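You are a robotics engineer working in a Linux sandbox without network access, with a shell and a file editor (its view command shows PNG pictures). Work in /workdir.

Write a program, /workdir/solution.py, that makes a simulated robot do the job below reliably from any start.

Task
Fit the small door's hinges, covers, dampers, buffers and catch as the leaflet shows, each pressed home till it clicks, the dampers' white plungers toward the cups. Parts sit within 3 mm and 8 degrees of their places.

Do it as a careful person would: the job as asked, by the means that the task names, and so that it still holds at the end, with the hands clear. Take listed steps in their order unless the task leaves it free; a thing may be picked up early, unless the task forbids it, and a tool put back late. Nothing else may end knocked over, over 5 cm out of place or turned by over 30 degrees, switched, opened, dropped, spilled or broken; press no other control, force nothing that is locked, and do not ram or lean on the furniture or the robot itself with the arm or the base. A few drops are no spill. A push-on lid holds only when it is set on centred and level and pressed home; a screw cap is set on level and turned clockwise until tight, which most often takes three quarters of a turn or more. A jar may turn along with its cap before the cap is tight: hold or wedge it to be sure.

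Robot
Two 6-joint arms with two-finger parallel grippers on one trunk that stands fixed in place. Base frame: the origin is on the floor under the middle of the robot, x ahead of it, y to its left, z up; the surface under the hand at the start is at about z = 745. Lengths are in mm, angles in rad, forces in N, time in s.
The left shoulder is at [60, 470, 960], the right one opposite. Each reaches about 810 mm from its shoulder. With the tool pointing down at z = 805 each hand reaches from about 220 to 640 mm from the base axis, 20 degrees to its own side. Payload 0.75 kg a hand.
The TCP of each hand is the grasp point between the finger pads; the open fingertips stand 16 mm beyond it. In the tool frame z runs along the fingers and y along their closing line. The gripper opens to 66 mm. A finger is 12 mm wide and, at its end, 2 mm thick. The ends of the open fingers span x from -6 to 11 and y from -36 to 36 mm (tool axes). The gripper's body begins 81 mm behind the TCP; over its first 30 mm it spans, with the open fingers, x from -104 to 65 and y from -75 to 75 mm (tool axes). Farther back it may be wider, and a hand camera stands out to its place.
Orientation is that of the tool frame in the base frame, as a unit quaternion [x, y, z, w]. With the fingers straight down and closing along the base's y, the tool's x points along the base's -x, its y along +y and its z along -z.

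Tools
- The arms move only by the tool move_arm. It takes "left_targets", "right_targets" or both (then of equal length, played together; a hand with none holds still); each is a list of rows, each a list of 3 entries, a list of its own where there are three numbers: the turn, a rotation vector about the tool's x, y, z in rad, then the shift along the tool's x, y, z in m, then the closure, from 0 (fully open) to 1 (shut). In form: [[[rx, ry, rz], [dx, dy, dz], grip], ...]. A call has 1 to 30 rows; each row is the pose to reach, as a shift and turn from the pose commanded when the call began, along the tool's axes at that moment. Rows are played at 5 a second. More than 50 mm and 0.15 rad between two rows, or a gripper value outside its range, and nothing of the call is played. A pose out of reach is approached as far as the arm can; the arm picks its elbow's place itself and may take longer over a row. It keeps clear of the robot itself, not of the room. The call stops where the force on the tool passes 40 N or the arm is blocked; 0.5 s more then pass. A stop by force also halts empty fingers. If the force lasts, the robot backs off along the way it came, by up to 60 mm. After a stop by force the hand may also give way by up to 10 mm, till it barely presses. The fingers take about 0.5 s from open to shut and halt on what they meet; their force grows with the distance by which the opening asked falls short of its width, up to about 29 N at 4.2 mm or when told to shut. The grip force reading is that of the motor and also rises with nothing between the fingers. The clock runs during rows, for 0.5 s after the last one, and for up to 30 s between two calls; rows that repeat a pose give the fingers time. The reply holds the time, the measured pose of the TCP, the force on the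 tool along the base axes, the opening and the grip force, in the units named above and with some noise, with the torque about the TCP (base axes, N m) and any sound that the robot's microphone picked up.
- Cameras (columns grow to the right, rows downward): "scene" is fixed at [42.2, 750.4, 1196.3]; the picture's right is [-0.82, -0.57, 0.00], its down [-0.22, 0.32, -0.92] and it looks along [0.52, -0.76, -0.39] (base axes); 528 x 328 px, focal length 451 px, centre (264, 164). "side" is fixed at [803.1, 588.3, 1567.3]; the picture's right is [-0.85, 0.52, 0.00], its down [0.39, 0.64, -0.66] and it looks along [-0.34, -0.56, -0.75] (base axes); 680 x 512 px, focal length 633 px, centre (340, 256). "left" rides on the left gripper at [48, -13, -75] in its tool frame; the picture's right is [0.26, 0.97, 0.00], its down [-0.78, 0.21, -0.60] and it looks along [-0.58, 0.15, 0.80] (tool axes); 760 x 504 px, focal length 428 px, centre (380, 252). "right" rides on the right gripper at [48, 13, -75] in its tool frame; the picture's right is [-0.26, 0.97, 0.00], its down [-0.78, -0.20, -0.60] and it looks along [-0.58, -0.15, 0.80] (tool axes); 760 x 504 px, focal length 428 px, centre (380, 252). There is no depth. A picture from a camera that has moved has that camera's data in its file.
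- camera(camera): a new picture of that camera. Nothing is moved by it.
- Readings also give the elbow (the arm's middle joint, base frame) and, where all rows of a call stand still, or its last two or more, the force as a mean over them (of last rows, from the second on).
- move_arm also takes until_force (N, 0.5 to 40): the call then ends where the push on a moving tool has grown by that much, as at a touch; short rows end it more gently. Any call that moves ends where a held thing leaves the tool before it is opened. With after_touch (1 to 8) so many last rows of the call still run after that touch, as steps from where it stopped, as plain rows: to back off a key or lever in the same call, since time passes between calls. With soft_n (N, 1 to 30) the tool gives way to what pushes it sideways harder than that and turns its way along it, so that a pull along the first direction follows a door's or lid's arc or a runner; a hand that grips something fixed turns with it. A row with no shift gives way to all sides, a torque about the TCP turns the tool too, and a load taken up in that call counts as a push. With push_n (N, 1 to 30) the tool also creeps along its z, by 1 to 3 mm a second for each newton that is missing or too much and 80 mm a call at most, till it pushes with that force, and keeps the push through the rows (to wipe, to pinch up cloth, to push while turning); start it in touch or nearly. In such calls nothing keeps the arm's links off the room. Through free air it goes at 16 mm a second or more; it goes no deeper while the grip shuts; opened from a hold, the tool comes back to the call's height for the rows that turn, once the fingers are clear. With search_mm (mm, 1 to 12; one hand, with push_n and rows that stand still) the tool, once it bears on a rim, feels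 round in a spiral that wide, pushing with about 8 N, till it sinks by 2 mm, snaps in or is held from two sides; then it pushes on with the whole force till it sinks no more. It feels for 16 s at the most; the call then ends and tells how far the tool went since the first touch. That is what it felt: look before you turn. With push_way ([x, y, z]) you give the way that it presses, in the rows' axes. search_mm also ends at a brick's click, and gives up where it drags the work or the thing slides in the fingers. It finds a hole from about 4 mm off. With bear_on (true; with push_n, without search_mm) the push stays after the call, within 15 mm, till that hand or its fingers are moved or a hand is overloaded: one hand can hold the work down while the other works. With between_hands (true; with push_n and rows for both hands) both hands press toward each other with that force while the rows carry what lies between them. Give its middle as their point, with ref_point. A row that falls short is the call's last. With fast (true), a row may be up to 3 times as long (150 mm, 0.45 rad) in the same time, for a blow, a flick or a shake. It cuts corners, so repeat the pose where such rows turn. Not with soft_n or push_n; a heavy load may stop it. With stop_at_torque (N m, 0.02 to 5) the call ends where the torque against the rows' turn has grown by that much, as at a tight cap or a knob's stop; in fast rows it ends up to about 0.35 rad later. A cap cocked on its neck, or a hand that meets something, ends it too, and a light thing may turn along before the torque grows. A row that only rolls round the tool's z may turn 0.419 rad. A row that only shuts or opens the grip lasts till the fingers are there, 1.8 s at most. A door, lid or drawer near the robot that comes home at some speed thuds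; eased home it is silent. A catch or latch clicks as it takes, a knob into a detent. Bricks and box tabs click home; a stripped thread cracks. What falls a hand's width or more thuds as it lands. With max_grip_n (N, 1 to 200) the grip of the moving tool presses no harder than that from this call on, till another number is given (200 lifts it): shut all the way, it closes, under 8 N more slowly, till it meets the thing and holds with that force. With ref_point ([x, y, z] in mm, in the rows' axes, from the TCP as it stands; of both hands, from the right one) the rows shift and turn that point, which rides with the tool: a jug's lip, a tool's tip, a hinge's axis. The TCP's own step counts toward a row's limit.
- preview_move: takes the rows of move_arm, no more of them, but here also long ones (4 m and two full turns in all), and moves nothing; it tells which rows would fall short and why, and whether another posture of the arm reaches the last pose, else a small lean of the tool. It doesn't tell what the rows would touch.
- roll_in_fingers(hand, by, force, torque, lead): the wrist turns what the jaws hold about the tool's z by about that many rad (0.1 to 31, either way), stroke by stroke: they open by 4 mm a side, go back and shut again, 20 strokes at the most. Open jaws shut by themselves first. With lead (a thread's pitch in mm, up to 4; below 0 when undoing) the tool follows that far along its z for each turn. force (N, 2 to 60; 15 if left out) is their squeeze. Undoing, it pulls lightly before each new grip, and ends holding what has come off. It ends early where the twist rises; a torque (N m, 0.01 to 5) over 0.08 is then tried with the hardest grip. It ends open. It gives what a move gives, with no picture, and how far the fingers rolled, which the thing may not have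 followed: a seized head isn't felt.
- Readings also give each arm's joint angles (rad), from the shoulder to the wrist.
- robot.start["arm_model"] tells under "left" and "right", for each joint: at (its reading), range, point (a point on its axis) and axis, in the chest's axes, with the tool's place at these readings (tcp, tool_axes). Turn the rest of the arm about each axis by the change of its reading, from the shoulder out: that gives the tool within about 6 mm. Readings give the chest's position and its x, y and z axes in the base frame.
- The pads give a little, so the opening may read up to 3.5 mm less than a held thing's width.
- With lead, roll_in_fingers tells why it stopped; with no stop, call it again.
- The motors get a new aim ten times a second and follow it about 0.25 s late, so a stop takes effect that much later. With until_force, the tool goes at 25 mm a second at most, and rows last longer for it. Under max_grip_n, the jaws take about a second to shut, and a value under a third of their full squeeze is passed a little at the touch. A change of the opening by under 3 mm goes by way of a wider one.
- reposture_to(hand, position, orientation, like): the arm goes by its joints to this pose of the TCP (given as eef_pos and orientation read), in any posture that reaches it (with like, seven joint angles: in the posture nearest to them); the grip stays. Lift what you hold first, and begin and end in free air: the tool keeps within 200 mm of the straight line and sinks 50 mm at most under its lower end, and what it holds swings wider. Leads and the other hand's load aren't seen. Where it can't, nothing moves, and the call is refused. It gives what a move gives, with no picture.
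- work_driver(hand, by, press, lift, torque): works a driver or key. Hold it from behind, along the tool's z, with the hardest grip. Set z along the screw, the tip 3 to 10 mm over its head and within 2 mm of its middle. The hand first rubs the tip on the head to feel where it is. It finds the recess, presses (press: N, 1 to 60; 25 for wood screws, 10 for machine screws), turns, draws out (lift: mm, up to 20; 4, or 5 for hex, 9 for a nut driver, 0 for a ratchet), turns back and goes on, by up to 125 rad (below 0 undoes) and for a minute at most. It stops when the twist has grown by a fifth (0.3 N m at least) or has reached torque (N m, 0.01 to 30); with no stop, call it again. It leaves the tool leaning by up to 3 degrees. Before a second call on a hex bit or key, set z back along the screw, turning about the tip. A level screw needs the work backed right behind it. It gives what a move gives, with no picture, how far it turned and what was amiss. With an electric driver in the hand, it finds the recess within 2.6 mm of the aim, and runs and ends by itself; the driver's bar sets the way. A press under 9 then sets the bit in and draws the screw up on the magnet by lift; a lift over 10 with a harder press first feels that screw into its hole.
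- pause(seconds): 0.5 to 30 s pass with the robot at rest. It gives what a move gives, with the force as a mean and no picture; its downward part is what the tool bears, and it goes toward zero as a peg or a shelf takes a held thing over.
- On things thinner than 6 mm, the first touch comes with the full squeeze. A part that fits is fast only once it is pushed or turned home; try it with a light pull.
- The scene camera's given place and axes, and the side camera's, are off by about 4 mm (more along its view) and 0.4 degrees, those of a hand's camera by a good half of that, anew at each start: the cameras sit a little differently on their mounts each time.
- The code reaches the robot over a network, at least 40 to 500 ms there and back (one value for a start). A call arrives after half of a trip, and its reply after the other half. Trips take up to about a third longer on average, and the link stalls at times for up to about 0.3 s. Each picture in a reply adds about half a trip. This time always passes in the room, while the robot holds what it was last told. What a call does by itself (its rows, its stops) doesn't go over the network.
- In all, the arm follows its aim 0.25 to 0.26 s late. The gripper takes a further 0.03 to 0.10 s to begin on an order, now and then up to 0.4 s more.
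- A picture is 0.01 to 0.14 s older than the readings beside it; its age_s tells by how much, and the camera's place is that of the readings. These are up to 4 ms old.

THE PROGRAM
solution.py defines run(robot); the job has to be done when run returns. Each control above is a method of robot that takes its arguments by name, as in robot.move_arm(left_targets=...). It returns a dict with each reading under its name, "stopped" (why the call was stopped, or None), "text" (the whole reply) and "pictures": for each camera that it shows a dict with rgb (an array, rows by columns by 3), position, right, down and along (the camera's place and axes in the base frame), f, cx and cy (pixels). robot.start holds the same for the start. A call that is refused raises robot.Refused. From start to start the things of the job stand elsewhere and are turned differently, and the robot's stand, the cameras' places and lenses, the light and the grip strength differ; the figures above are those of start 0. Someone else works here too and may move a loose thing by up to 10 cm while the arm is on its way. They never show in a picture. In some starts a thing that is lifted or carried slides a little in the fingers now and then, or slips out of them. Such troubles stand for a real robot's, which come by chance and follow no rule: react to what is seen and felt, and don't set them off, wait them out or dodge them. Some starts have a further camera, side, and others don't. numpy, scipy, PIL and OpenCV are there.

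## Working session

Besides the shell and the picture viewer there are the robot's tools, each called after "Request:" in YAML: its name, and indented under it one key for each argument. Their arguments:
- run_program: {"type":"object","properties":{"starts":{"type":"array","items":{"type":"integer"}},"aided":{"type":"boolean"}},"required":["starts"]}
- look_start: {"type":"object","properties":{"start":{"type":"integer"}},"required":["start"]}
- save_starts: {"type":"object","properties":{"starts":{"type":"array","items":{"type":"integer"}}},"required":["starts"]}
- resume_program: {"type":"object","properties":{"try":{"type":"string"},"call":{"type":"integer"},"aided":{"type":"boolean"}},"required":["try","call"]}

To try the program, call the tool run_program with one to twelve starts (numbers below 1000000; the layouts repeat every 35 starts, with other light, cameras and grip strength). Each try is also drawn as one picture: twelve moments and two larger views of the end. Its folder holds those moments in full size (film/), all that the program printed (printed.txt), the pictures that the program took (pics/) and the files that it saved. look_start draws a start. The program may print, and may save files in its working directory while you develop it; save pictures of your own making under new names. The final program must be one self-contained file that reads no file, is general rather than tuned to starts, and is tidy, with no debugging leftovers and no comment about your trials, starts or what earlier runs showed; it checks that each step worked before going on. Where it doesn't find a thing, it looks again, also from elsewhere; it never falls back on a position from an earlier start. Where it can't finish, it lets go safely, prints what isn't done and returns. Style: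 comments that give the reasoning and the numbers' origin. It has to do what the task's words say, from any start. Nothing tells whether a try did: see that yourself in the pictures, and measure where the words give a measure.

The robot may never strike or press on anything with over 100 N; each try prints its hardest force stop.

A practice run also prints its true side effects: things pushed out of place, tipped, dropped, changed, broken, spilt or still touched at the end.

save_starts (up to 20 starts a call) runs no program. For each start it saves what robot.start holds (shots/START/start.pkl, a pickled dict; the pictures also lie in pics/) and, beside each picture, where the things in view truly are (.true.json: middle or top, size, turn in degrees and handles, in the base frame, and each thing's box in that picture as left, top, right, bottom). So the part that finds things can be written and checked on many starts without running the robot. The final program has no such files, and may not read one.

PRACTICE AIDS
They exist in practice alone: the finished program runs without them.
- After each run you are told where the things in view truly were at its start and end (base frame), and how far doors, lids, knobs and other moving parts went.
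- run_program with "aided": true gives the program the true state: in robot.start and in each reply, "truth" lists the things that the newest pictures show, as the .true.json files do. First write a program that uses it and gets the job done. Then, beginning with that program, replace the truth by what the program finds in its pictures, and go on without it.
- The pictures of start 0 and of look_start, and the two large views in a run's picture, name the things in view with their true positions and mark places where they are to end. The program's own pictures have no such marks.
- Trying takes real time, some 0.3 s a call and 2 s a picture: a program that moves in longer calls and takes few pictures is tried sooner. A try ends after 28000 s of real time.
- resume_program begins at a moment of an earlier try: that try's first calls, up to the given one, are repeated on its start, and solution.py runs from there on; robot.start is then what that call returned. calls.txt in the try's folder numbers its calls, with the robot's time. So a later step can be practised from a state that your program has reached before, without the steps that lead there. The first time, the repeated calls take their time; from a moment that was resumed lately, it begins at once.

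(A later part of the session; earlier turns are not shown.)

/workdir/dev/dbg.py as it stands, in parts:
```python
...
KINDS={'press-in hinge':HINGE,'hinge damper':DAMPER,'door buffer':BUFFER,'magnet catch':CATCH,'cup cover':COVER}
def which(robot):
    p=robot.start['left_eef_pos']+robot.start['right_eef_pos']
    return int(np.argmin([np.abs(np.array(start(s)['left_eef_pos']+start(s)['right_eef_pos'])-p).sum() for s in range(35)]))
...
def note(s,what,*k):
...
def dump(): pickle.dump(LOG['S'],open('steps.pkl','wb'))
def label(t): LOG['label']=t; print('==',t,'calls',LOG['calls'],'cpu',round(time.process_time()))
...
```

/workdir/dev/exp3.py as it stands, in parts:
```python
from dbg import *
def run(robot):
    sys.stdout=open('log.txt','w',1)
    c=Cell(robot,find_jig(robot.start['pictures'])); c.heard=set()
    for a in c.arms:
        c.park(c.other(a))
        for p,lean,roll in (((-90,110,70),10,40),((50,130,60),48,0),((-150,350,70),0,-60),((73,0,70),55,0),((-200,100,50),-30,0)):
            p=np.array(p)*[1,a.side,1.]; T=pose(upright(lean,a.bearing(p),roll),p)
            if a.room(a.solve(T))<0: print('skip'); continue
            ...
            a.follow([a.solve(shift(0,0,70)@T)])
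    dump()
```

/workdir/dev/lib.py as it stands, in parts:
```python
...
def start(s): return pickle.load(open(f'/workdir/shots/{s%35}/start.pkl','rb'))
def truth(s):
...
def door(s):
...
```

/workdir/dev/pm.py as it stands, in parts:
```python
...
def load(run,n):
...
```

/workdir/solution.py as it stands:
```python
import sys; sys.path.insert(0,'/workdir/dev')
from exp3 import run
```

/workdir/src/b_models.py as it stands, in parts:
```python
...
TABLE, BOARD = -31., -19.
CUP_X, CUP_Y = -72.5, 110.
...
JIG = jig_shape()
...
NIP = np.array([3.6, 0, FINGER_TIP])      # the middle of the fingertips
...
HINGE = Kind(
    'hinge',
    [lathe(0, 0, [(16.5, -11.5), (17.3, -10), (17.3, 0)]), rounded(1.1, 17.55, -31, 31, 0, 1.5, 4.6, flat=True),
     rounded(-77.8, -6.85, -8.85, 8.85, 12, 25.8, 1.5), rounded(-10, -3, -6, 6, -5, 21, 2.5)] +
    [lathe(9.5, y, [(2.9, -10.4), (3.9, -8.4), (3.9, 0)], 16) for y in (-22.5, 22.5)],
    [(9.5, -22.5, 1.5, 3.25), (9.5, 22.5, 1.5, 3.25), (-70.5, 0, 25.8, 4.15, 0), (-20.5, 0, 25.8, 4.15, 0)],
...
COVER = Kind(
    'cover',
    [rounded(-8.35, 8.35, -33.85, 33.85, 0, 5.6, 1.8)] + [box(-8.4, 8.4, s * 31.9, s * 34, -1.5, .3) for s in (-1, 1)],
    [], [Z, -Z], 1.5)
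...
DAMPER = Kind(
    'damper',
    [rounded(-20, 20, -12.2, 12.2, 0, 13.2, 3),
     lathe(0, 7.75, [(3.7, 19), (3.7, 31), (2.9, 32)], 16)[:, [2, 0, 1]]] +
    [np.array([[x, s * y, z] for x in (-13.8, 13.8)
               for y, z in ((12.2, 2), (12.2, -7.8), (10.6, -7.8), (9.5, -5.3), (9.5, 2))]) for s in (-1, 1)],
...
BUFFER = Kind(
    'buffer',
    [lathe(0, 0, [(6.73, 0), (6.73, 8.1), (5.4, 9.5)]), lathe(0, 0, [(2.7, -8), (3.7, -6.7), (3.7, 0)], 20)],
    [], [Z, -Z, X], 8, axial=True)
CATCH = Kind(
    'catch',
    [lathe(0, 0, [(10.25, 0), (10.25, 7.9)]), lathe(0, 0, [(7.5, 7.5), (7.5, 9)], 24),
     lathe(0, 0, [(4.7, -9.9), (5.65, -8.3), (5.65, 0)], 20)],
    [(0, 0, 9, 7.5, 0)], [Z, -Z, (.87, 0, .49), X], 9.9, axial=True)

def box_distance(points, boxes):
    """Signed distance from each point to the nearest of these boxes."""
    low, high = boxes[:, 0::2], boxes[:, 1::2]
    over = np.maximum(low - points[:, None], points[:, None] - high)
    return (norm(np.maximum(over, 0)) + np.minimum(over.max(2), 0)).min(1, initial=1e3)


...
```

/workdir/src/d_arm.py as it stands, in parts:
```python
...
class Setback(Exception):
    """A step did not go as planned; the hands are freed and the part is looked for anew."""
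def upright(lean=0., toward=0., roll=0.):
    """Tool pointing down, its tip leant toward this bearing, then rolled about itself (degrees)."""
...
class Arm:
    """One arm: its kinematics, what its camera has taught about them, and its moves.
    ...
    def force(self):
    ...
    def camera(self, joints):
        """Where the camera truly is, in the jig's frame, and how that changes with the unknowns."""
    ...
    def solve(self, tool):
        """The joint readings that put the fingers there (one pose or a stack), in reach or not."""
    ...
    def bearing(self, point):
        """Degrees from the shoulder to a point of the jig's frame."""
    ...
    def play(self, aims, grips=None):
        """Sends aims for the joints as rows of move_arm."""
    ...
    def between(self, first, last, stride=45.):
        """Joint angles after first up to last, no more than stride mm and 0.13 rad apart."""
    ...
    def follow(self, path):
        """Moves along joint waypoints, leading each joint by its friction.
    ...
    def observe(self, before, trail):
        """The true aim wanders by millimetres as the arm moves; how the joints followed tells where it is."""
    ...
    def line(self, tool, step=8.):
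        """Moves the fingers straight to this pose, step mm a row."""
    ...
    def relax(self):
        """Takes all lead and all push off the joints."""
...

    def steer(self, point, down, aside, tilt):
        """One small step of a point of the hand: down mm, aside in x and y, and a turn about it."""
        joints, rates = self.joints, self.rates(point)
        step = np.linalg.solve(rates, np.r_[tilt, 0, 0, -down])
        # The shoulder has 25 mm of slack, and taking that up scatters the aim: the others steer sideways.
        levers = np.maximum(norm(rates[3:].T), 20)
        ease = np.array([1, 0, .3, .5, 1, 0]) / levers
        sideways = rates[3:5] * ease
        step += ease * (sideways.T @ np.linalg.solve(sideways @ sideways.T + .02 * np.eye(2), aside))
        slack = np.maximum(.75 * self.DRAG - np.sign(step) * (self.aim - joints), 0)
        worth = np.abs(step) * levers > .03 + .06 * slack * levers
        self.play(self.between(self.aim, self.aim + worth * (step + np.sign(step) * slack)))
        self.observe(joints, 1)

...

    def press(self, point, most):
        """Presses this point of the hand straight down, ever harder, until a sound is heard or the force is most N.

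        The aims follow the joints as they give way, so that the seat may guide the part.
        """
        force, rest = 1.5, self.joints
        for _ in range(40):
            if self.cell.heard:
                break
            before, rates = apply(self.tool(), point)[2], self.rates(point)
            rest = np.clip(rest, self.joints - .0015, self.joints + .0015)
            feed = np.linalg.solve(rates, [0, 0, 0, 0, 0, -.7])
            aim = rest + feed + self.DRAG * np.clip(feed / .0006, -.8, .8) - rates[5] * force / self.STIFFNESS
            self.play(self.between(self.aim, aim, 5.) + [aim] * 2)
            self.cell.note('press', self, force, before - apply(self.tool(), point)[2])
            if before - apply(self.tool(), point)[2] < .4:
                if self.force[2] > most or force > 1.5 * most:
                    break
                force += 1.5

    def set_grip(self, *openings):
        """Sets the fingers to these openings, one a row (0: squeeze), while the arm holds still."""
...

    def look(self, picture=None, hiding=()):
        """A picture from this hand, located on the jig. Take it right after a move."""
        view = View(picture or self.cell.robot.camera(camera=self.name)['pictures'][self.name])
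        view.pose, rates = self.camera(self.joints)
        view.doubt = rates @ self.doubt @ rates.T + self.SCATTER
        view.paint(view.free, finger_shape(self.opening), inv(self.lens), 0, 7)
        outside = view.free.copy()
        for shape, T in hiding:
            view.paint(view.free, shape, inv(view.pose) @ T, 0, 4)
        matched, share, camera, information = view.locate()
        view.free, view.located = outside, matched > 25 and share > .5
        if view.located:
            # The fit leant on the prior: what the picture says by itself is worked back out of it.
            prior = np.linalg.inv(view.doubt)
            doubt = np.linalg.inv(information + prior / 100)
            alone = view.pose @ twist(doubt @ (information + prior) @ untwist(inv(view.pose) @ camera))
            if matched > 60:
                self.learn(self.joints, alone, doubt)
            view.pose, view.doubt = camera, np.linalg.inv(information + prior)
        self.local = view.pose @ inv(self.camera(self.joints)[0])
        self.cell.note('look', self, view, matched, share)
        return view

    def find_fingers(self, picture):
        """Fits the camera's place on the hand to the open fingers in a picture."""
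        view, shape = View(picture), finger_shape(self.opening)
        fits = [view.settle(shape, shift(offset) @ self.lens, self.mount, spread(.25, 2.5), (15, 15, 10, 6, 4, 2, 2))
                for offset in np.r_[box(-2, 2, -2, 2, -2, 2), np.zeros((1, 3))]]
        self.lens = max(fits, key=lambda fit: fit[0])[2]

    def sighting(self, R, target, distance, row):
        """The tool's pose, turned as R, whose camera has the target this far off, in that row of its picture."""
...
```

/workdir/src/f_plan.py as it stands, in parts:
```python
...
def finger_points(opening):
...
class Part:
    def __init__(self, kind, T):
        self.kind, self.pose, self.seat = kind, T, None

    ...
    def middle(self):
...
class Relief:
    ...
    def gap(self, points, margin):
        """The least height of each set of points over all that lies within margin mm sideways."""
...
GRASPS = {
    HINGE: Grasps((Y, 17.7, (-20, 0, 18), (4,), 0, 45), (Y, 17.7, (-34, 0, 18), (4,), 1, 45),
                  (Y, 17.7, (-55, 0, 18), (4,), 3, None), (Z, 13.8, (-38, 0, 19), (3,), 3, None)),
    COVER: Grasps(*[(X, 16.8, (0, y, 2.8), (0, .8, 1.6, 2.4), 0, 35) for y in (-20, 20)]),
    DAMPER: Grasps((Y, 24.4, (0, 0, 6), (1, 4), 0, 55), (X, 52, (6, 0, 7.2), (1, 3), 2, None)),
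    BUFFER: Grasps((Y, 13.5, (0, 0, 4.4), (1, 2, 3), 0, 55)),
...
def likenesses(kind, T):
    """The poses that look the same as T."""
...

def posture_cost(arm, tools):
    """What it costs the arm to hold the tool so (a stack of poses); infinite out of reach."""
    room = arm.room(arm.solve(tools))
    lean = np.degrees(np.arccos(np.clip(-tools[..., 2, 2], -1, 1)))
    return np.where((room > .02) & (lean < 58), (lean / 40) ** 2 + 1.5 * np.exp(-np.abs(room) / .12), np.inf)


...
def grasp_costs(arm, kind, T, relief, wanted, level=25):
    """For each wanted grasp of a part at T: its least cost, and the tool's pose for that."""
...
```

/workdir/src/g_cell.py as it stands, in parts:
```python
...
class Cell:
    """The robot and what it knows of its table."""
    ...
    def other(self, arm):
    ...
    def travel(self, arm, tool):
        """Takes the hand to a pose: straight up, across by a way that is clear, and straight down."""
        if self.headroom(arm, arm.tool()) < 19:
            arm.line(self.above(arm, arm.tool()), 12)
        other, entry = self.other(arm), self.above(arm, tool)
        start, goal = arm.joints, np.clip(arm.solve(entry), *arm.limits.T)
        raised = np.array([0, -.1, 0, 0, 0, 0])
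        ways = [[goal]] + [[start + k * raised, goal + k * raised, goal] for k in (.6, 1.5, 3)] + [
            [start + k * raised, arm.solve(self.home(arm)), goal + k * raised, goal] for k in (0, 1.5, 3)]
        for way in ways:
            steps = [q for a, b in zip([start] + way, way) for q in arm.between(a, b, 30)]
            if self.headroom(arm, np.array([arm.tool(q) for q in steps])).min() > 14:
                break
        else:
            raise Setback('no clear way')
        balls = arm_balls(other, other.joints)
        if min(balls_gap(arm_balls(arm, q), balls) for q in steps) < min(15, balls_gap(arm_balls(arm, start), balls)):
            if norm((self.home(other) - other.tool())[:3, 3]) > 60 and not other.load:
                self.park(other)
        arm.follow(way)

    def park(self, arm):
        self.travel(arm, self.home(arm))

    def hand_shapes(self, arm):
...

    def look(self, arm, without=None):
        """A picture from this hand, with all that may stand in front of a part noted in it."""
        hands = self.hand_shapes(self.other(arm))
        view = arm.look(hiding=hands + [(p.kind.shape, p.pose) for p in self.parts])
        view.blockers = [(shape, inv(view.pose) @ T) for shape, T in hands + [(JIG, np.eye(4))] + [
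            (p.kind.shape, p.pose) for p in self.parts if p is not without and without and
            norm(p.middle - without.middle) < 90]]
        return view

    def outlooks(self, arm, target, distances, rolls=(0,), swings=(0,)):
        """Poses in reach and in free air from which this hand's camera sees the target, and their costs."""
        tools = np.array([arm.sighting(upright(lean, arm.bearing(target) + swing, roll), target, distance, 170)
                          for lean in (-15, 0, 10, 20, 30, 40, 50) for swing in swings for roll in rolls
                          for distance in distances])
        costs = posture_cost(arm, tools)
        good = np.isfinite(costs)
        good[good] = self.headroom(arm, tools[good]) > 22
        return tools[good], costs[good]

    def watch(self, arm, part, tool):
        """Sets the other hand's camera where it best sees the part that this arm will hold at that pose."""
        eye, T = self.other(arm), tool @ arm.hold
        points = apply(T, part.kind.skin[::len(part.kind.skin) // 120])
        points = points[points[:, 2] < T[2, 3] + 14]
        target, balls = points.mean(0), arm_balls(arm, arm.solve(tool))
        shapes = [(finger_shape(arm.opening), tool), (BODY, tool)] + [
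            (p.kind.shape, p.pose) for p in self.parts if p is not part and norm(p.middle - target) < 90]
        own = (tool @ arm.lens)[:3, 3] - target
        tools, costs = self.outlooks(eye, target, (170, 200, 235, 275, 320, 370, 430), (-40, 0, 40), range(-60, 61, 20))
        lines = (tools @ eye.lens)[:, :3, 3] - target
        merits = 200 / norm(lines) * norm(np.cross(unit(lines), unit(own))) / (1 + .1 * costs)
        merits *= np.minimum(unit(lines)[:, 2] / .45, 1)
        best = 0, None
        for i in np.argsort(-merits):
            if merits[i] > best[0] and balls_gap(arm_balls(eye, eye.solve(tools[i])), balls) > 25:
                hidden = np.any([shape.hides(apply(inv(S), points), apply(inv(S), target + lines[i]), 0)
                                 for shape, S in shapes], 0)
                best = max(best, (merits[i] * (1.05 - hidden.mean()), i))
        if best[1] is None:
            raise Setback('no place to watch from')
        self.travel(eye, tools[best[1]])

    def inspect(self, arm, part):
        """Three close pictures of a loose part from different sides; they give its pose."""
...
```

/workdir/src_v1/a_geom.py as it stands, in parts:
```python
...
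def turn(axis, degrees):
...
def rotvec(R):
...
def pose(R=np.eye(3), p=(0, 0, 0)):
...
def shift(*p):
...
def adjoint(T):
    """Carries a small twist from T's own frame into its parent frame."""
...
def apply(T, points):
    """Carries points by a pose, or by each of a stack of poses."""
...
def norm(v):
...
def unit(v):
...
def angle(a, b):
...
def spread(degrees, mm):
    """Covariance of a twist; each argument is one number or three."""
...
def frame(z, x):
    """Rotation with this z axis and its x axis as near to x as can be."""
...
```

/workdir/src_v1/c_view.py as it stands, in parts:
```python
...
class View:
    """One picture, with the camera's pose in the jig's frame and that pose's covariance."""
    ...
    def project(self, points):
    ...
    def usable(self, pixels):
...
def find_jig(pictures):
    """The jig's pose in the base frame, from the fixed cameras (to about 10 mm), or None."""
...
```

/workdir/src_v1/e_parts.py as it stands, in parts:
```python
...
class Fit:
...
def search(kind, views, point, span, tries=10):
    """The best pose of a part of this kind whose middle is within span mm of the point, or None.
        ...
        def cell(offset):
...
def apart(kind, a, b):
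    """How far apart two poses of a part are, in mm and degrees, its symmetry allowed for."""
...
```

```bash
cd /workdir
python - <<'E'
def sub(f,a,b,n=1):
    s=open(f).read(); assert a in s,(f,a); open(f,'w').write(s.replace(a,b,n))
f='src/d_arm.py'; s=open(f).read()
a=s.index("    def steer(self"); b=s.index("    def press(self")
s=s[:a]+'''    def steer(self, tool, point, down):
        """One small step of a point of the hand toward its place at this pose.

        It goes down by that many mm; with None, its height is corrected like the rest.
        """
        joints, rates, now = self.joints, self.rates(point), self.tool()
        error = np.r_[rotvec(tool[:3, :3] @ now[:3, :3].T), apply(tool, point) - apply(now, point)]
        step = np.linalg.solve(rates, np.r_[np.zeros(5), -(down or 0)])
        # The shoulder has 25 mm of slack, and taking that up scatters the aim: it only ever feeds down,
        # and the other joints steer. A tilt counts only as it nears a degree.
        levers = np.maximum(norm(rates[3:].T), 20)
        weights = np.r_[np.minimum(12000 * np.abs(error[:3]), 200) + 10, 1, 1, down is None]
        ease = np.array([1, 0, .6, .6, 1, 1]) / levers
        steering = weights[:, None] * rates * ease
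        step += .7 * ease * np.linalg.solve(steering.T @ steering + .015 * np.eye(6), steering.T @ (weights * error))
        slack = np.maximum(.75 * self.DRAG - np.sign(step) * (self.aim - joints), 0)
        worth = np.abs(step) * levers > .03 + .04 * slack * levers
        self.play(self.between(self.aim, self.aim + worth * (step + np.sign(step) * slack)))
        self.observe(joints, 1)

    def lower(self, tool, point=NIP, short=0., within=.6, level=3.):
        """Feeds the hand straight down until it is short mm over this pose; False if it meets something first.

        The steps shrink on the way, and wait for the point (tool frame) to be within so many mm of its line.
        It may end too low by level mm.
        """
        stalled = waited = 0
        tool = shift(0, 0, short) @ tool
        for _ in range(40):
            before = apply(self.tool(), point)
            error = before - apply(tool, point)
            left, astray = error[2], norm(error[:2]) - within - .04 * waited
            self.cell.note('lower', self, left, error, rotvec(tool[:3, :3] @ self.tool()[:3, :3].T))
            if (-level - .04 * waited < left < .5 and astray < 0) or self.cell.heard:
                return True
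            down = np.clip(left / 2.5, 1, 6) * (left > .5 and astray < .4 * (left - 1.5) * (left > 1.5))
            waited += not down
            self.steer(tool, point, None if left < -level / 2 else down)
            if down:
                stalled = (stalled + 1) * (before[2] - apply(self.tool(), point)[2] < .25)
            if stalled > 6 or (stalled > 1 and self.force[2] > 3.5):
                break
        return False

'''+s[b:]
open(f,'w').write(s)
sub('src/b_models.py',"def box_distance",'''# In the leaflet's order. A seated hinge's flange stands 0.5 mm proud; its damper sits between the two screws.
SEATS = [(kind, shift(CUP_X + x, y, z)) for kind, x, z in ((HINGE, 0, .5), (COVER, 9.5, 2), (DAMPER, -45.5, 26.3))
         for y in (CUP_Y, -CUP_Y)] + [(BUFFER, shift(73, 155, 0)), (BUFFER, shift(73, -155, 0)), (CATCH, shift(73, 0, 0))]


def box_distance''')
sub('src/f_plan.py',"def posture_cost",'''def aligned(kind, seat, T):
    """Of the poses that a part may have in this seat, the one nearest to T."""
    if kind.axial:
        return pose(turn(unit(np.cross(T[:3, 2], Z)), angle(T[:3, 2], Z)) @ T[:3, :3], seat[:3, 3])
    return min(likenesses(kind, seat), key=lambda S: norm(rotvec(S[:3, :3].T @ T[:3, :3])))


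def posture_cost''')
sub('src/g_cell.py',"target, distance, 170)","target, distance, 135)")
sub('src/g_cell.py',"balls) > 25:","balls) > 60:")
sub('src/g_cell.py',"< min(15, balls_gap","< min(45, balls_gap")
sub('src/g_cell.py',"        arm.follow(way)\n","        arm.follow(way)\n        self.check_grip(arm)\n")
sub('src/g_cell.py',"    def park(self, arm):",'''    def check_grip(self, arm):
        if arm.load and arm.opening < 6:
            arm.load.lost, arm.load = True, None
            raise Setback('the part slipped out')

    def park(self, arm):''')
sub('src/f_plan.py',"self.kind, self.pose, self.seat = kind, T, None","self.kind, self.pose, self.seat, self.lost = kind, T, None, False")
E
cat > src/i_job.py <<'E'


# ----------------------------------------------------------------- the job

class Move:
    """One carry: which arm takes the part by which grasp, and the tool's poses at both ends."""

    def __init__(self, cost, arm, grasp, source, target, seating):
        self.cost, self.arm, self.grasp, self.seating = cost, arm, grasp, seating
        self.source, self.target = source, target


class Job(Cell):
    """Planning the carries, and making them."""

    CARRY = 6.      # the cost of setting a part down and taking it up again
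    # The attitudes in which a part may be set down (its direction that points up), and the cost of each.
    RESTS = {HINGE: [(HINGE.rests[0], 0)], COVER: [(Z, 0)], DAMPER: [(Z, 0), (Y, 0), (-Y, 0), (X, 2)],
             BUFFER: [(X, 0), (Z, 1.5)], CATCH: [(CATCH.rests[2], 0), (X, .5), (Z, .5)]}
    # N: parts snap at 5 to 10; from 15 on, a push on a hinge's arm levers the hinge out again.
    PUSH = {HINGE: 12, COVER: 14, DAMPER: 12, BUFFER: 14, CATCH: 14}
    # Where the shut fingertips press on a part that stands in its seat.
    CROWN = {HINGE: (9.5, 0, 1.5), COVER: (0, 0, 5.6), DAMPER: (0, 0, 13.2), BUFFER: (0, 0, 9.5), CATCH: (0, 0, 9)}

    def __init__(self, robot, jig):
        super().__init__(robot, jig)
        self.setbacks, self.dice = 0, np.random.default_rng(0)

    def spots(self, part):
        """Free, flat places before the door, left, middle and right, to set a part down on."""
        relief, found = self.relief(part), []
        others = np.array([p.middle[:2] for p in self.parts if p is not part] + [[1e3, 0]])
        for wanted in (-220, 0, 220):
            places = np.array([(x, y, TABLE) for x in (-215, -235, -255) for y in range(-320, 321, 20)], float)
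            room = norm(places[:, None, :2] - others).min(1)
            flat = relief.gap(places[:, None], int(part.kind.radius) + 8) > -.1
            merit = np.minimum(room, 130) - .25 * np.abs(places[:, 1] - wanted) + .2 * places[:, 0] - 1e3 * ~flat
            found.append(places[merit.argmax()])
        return found

    def placings(self, part):
        """The poses in which the part may be set down, with their costs."""
        kind, found = part.kind, []
        for spot, (up, cost) in itertools.product(self.spots(part), self.RESTS[kind]):
            for yaw in range(0, 1 if kind.axial and up[2] == 1 else 360, 30):
                R = turn(Z, yaw) @ frame(up, [1, .01, .02]).T
                found.append((pose(R, spot - [*(R @ kind.middle)[:2], (kind.corners @ R[2]).min()]), cost))
        return found

    def plan(self, part, seat):
        """The first carry of the cheapest way into the seat, with up to two stops on the table; or None."""
        kind, grasps, relief = part.kind, GRASPS[part.kind], self.relief(part)

        def options(T, wanted=True):
            """Costs and tool poses of all grasps at T, for one arm after the other."""
            wanted = np.broadcast_to(wanted, (2, len(grasps.costs)))
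            found = [grasp_costs(arm, kind, T, relief, w) for arm, w in zip(self.arms, wanted)]
            return np.array([f[0] for f in found]), np.array([f[1] for f in found])

        def best(costs, targets, seating):
            side, grasp = i = np.unravel_index(costs.argmin(), costs.shape)
            return Move(costs[i], self.arms[side], grasp, sources[i], targets[i], seating)

        # After setbacks chance has a say, so that the same failing grasp is not tried for ever.
        own = grasps.costs + self.dice.random((2, len(grasps.costs))) * min(self.setbacks, 4) * .6
        taking, sources = options(part.pose)
        seating, targets = options(shift(0, 0, 1) @ seat, grasps.seating > 0)
        moves = [best(taking + own + seating, shift(0, 0, -1) @ targets, True)]
        if moves[0].cost > self.CARRY + 2 and np.isfinite(taking).any():
            placings = self.placings(part)
            stops = [options(T) for T, _ in placings]
            tables = np.array([costs for costs, _ in stops])
            price = self.CARRY + np.array([cost for _, cost in placings])
            rest = price + (tables + own + seating).min((1, 2))      # from each placing on
            rest = np.minimum(rest, price + (tables + own + (tables + rest[:, None, None]).min(0)).min((1, 2)))
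            moves += [best(taking + own + costs + later, tools, False) for (costs, tools), later in zip(stops, rest)]
        move = min(moves, key=lambda move: move.cost)
        return move if np.isfinite(move.cost) else None

    def locate(self, arm, part):
        """Looks at a loose part closely and brings its pose up to date; gives the pictures."""
        views = self.inspect(arm, part)
        kind = part.kind
        fit = Fit(kind, part.pose, views, (2, 2, 1.4, 1, .7, .5))
        if fit.share < .7:
            found = search(kind, views, part.middle, .5 * kind.radius + 6)
            fit = max(fit, found or fit, key=lambda fit: fit.merit)
        self.note('located', kind.name, round(fit.share, 2), fit.matched.round(), apart(kind, fit.pose, part.pose), fit.pose)
        if fit.share < .45:
            part.lost = True
            raise Setback(f'the {kind.name} is not where it was')
        part.pose = fit.pose
        return views

    def pick(self, part, move, views):
        arm, kind, tool = move.arm, part.kind, move.source
        width, relief = GRASPS[kind].widths[move.grasp], self.relief(part)
        spare = next((s for s in (14, 10, 7) if relief.gap(apply(tool, finger_points(width + s)), 2) > .7), 5)
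        arm.set_grip(width + spare)
        self.travel(arm, shift(0, 0, 30) @ tool)
        # A last look: someone may have moved it meanwhile.
        view = self.look(arm, part)
        fit = Fit(kind, part.pose, views + [view], (1.4, 1, .5))
        self.note('last look', fit.matched.round(), fit.total.round(), inv(part.pose) @ fit.pose)
        if fit.matched[-1] < .35 * fit.total[-1] - 3:
            raise Setback(f'the {kind.name} has moved')
        tool, part.pose = fit.pose @ inv(part.pose) @ tool, fit.pose
        self.heard.clear()
        if not arm.lower(tool, within=min(.15 * spare, 1.2), level=.8) and (arm.tool() - tool)[2, 3] > 2.5:
            raise Setback(f'the fingers met something over the {kind.name}')
        arm.relax()
        arm.lower(tool, within=1.2, level=1.)
        arm.set_grip(*(width + np.array([4, 1, -2, -5, -5])), 0, 0)
        self.note('closed', arm.opening, width, inv(tool) @ arm.tool())
        # The pads give by up to 3.5 mm.
        if not -4.5 < arm.opening - width < 2:
            raise Setback(f'the fingers missed the {kind.name}')
        # The fingers have centred the part between them, whatever their own error was.
        error = inv(arm.tool()) @ tool
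        arm.load, arm.hold = part, shift(error[:3, 3] * [1, 0, 1]) @ inv(GRASPS[kind].tools[move.grasp])
        arm.line(shift(0, 0, 15) @ arm.tool(), 5)
        self.check_grip(arm)

    def find_hold(self, arm, eyes):
        """Measures how the part sits in the fingers, where it may have slid."""
        part, kind = arm.load, arm.load.kind
        views = self.looks(eyes, part)
        part.pose = arm.tool() @ arm.hold
        # The pads leave it free to slide along them and to swing about the closing line.
        carry = adjoint(inv(arm.hold) @ shift(NIP))
        prior = part.pose, carry @ spread([1.5, 8, 1.5], [2.5, .8, 2.5]) @ carry.T
        fit = Fit(kind, part.pose, views, (3, 2, 1.4, 1, .7, .5), prior)
        if fit.share < .6:
            guesses = [arm.tool() @ shift(NIP + [x, 0, z]) @ pose(turn(Y, swing)) @ shift(-NIP) @ arm.hold
                       for x, z in ((0, 0), (-4, 0), (4, 0), (0, -4), (0, 4)) for swing in (-30, -15, 0, 15, 30)]
            fit = max([fit] + [Fit(kind, g, views, (3, 2, 1.4, 1, .7, .5), (g, prior[1])) for g in guesses],
                      key=lambda fit: fit.merit)
        self.note('hold', kind.name, (fit.matched / fit.total).round(2), fit.total.round(), inv(part.pose) @ fit.pose, np.sqrt(fit.doubt.diagonal()[3:]), arm.opening)
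        if fit.share > .35:
            part.pose, arm.hold = fit.pose, inv(arm.tool()) @ fit.pose
        return fit.share > .35

    def let_go(self, arm):
        """Opens the fingers a little and lifts the hand off."""
        arm.relax()
        if arm.load:
            arm.load.pose, arm.load = arm.tool() @ arm.hold, None
        arm.set_grip(*(arm.opening + np.array([0, 2, 4, 8, 8])))
        arm.line(shift(0, 0, 25) @ arm.tool(), 6)

    def set_down(self, arm, goal):
        """Puts the held part on the table; goal is the part's pose there."""
        self.travel(arm, shift(0, 0, 25) @ goal @ inv(arm.hold))
        self.find_hold(arm, [arm])
        self.heard.clear()
        arm.lower(goal @ inv(arm.hold), short=-1.5, within=2)
        self.let_go(arm)

    def insert(self, arm, seat, goal):
        """Brings the held part into its seat and presses it; True if it snapped."""
        part, kind = arm.load, arm.load.kind
        eyes = [arm, self.other(arm)]
        self.travel(arm, shift(0, 0, kind.depth + 25) @ goal @ inv(arm.hold))
        self.watch(arm, part, shift(0, 0, kind.depth + 6) @ goal @ inv(arm.hold))
        self.heard.clear()
        arm.lower(goal @ inv(arm.hold), short=kind.depth + 7, within=2)
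        for attempt in range(4):
            arm.relax()
            self.find_hold(arm, eyes)
            self.check_grip(arm)
            goal = aligned(kind, seat, part.pose)
            tool, tip = goal @ inv(arm.hold), apply(arm.hold, -kind.depth * Z)
            arm.lower(tool, tip, kind.depth + .8, .35)
            arm.lower(tool, tip, max(kind.depth - 3, 0), .5)
            arm.press(tip, 6)
            height = (arm.tool() @ arm.hold)[2, 3] - seat[2, 3]
            if height < max(kind.depth - 2.5, 2):
                arm.press(tip, self.PUSH[kind])
            self.note('inserted', kind.name, attempt, round(height, 1), self.heard, inv(goal) @ arm.tool() @ arm.hold)
            if self.heard or height < max(kind.depth - 2.5, 2):
                break
            arm.relax()
            arm.line(shift(0, 0, kind.depth + 8) @ tool)
        self.let_go(arm)
        fit = Fit(kind, goal, self.looks(eyes, part), (3, 2, 1.4, 1, .7, .5), (goal, spread(6, 3)))
        self.note('RESULT', kind.name, self.heard, (fit.matched / fit.total).round(2), inv(goal) @ fit.pose)
        part.pose, part.seat = goal, seat
        return self.heard == {'snap'}

    def carry(self, kind, seat):
        """One carry toward filling this seat; True if a part is in it then."""
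        parts = [p for p in self.parts if p.kind is kind and p.seat is None]
        plans = [(self.plan(part, seat), part) for part in parts]
        move, part = min(((m, p) for m, p in plans if m), key=lambda plan: plan[0].cost, default=(None, None))
        if move is None:
            raise Setback(f'no way to take a {kind.name}')
        views = self.locate(move.arm, part)
        move = self.plan(part, seat)
        if move is None:
            raise Setback(f'no way to take a {kind.name}')
        self.note('move', move.arm.name, round(move.cost, 1), move.seating, move.grasp, 'leans', angle(move.source[:3, 2], -Z).round(), angle(move.target[:3, 2], -Z).round())
        self.pick(part, move, views)
        goal = move.target @ inv(GRASPS[kind].tools[move.grasp])
        if move.seating:
            self.insert(move.arm, seat, goal)
        else:
            self.set_down(move.arm, goal)
        return move.seating

    def free_hands(self):
        for arm in self.arms:
            if arm.load or arm.grip > .95:
                self.let_go(arm)
E
python - <<'E'
f='/workdir/src/g_cell.py'; s=open(f).read()
a=s.index("    def look(self, arm, without"); b=s.index("    def outlooks")
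s=s[:a]+'''    def looks(self, arms, without=None):
        """Pictures from these hands, taken at once, with all that may stand in front of a part noted in them."""
        pictures = [self.robot.camera(camera=arm.name)['pictures'][arm.name] for arm in arms]
        for arm in self.arms:
            if arm.load:
                arm.load.pose = arm.tool() @ arm.hold
        parts = [p for p in self.parts if not p.lost]
        near = [(p.kind.shape, p.pose) for p in parts if without and p is not without and
                norm(p.middle - without.middle) < 90]
        views = []
        for arm, picture in zip(arms, pictures):
            hands = self.hand_shapes(self.other(arm))
            view = arm.look(picture, hands + [(p.kind.shape, p.pose) for p in parts])
            view.blockers = [(shape, inv(view.pose) @ T) for shape, T in hands + near + [(JIG, np.eye(4))]]
            views.append(view)
        return views

    def look(self, arm, without=None):
        return self.looks([arm], without)[0]

'''+s[b:]
open(f,'w').write(s)
f='/workdir/src/d_arm.py'; s=open(f).read()
s=s.replace("def look(self, picture=None, hiding=()):","def look(self, picture, hiding=()):").replace("View(picture or self.cell.robot.camera(camera=self.name)['pictures'][self.name])","View(picture)")
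open(f,'w').write(s)
E
cat > dev/exp2.py <<'E'
from dbg import *
def run(robot):
    sys.stdout=open('log.txt','w',1)
    c=Job(robot,find_jig(robot.start['pictures'])); s=which(robot); D=door(s); print('layout',s); V=[]; label('survey')
    for a in c.arms:
        c.park(c.other(a))
        for x,y,roll in ((-120,80,30),(-120,200,30),(-60,300,30),(-40,360,0),(-60,400,-30),(-160,240,-30)):
            t=np.array([x,a.side*y,-25.]); T=np.array([a.sighting(upright(lean,a.bearing(t),-a.side*roll),t,360,215) for lean in (-20,-10,0,10,20,30)])
            c.travel(a,T[np.argmax(a.room(a.solve(T))>.03)]); V.append(c.look(a))
    for t in truth(s):
        if t['name'] in KINDS:
            k=KINDS[t['name']]; p=np.array(t['centre'])-D
            if k is COVER: c.parts.append(Part(k,shift(17,np.sign(p[1])*245,-9.8))); continue
            W=sorted([v for v in V if v.usable(v.project(p))],key=lambda v:norm(v.pose[:3,3]-p))[:4]; f=search(k,W,p,.5*k.radius+3)
            print(k.name,p,t['tilt'],len(W),f and (round(f.share,2),(f.middle-p).round(1),round(angle(f.pose[:3,2],Z))))
            c.parts.append(Part(k,f.pose if f else shift(p-k.middle)))
    done={}
    for kind,seat in SEATS:
        if kind in(COVER,DAMPER) and not done.get((HINGE,seat[1,3])): continue
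        for n in range(4):
            label(f'{kind.name} {seat[1,3]:.0f} {n}')
            try:
                if c.carry(kind,seat): done[kind,seat[1,3]]=True; break
            except Setback as e:
                print('SETBACK',e); c.setbacks+=1; c.free_hands()
                if any(p.lost for p in c.parts):
                    c.parts=[p for p in c.parts if not p.lost]
        c.setbacks=0; dump()
    for a in c.arms: c.park(a)
    label('end')
E
echo "import sys; sys.path.insert(0,'/workdir/dev')
from exp2 import run" > solution.py
cd dev && cat > tp.py <<'E'
from dbg import *
class R:
    def __init__(s,n): s.start=start(n)
def offline(n):
    Cell.note=lambda *k:None
    c=Job(R(n),shift(door(n))); D=door(n)
    return c
if __name__=='__main__':
    c=offline(7)
    for k,T in ((HINGE,pose(turn(Z,50)@turn(Y,-21),[-170,-230,-5])),(BUFFER,pose(turn(Y,180),[-100,330,-9.5])),(DAMPER,pose(turn(X,90),[-120,400,-18.8])),(DAMPER,pose(turn(X,180),[-120,400,-17.8])),(CATCH,pose(turn(Y,180),[-100,400,-22]))):
        p=Part(k,T); c.parts=[p]; seat=[S for kk,S in SEATS if kk is k][0]
        for i in range(3):
            t=time.time(); m=c.plan(p,seat)
            if not m: print(k.name,None); break
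            p.pose=m.target@inv(GRASPS[k].tools[m.grasp]); print(k.name,m.arm.name,round(m.cost,1),m.seating,angle(m.source[:3,2],-Z).round(),angle(m.target[:3,2],-Z).round(),GRASPS[k].widths[m.grasp],p.pose[2,:3],p.pose[:3,3],round(time.time()-t,1))
            if m.seating: break
E
OMP_NUM_THREADS=1 python tp.py
```

```text
hinge right 6.4 False 4.0 4.0 17.7 [0.36 0.   0.93] [-228.6   -15.62  -14.32] 0.3
hinge left 0.3 True 16.0 5.0 17.7 [0. 0. 1.] [-72.5 110.    0.5] 0.0
buffer None
damper left 11.2 False 45.0 45.0 52.0 [ 0. -0.  1.] [-212.05  214.77  -23.2 ] 0.9
damper left 0.1 True 0.0 0.0 24.4 [0. 0. 1.] [-118.   110.    26.3] 0.0
damper left 20.2 False 35.0 55.0 24.4 [1. 0. 0.] [-216.49  217.75  -11.  ] 0.9
damper left 8.7 False 50.0 40.0 24.4 [-0.  0.  1.] [-209.77  222.95  -23.2 ] 0.9
damper left 0.1 True 0.0 0.0 24.4 [0. 0. 1.] [-118.   110.    26.3] 0.0
catch left 13.7 False 40.0 50.0 20.5 [-1. -0.  0.] [-215.03   -0.45  -20.75] 3.9
catch right 4.0 True 50.0 40.0 20.5 [0. 0. 1.] [73.  0. -0.] 0.1
```

```bash
cd /workdir && wc -l src/*.py dev/*.py && cat solution.py
```

```text
   191 src/a_geom.py
   186 src/b_models.py
   230 src/c_view.py
   298 src/d_arm.py
   123 src/e_parts.py
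   151 src/f_plan.py
   149 src/g_cell.py
   213 src/i_job.py
    16 dev/ba.py
    17 dev/cal6.py
    32 dev/cal6b.py
    24 dev/cover.py
     9 dev/crop.py
    40 dev/dbg.py
    15 dev/dq.py
   131 dev/eng.py
    33 dev/ex.py
    32 dev/ex2.py
    45 dev/exp1.py
    30 dev/exp2.py
    12 dev/exp3.py
    18 dev/fing.py
    38 dev/fing2.py
    66 dev/jigba.py
    14 dev/jigba2.py
    35 dev/kin.py
    43 dev/lib.py
    34 dev/mfit.py
    33 dev/ortho.py
    54 dev/partba.py
    42 dev/parts.py
    12 dev/pm.py
    10 dev/t.py
    16 dev/tp.py
    11 dev/ts.py
  2403 total
import sys; sys.path.insert(0,'/workdir/dev')
from exp2 import run
```

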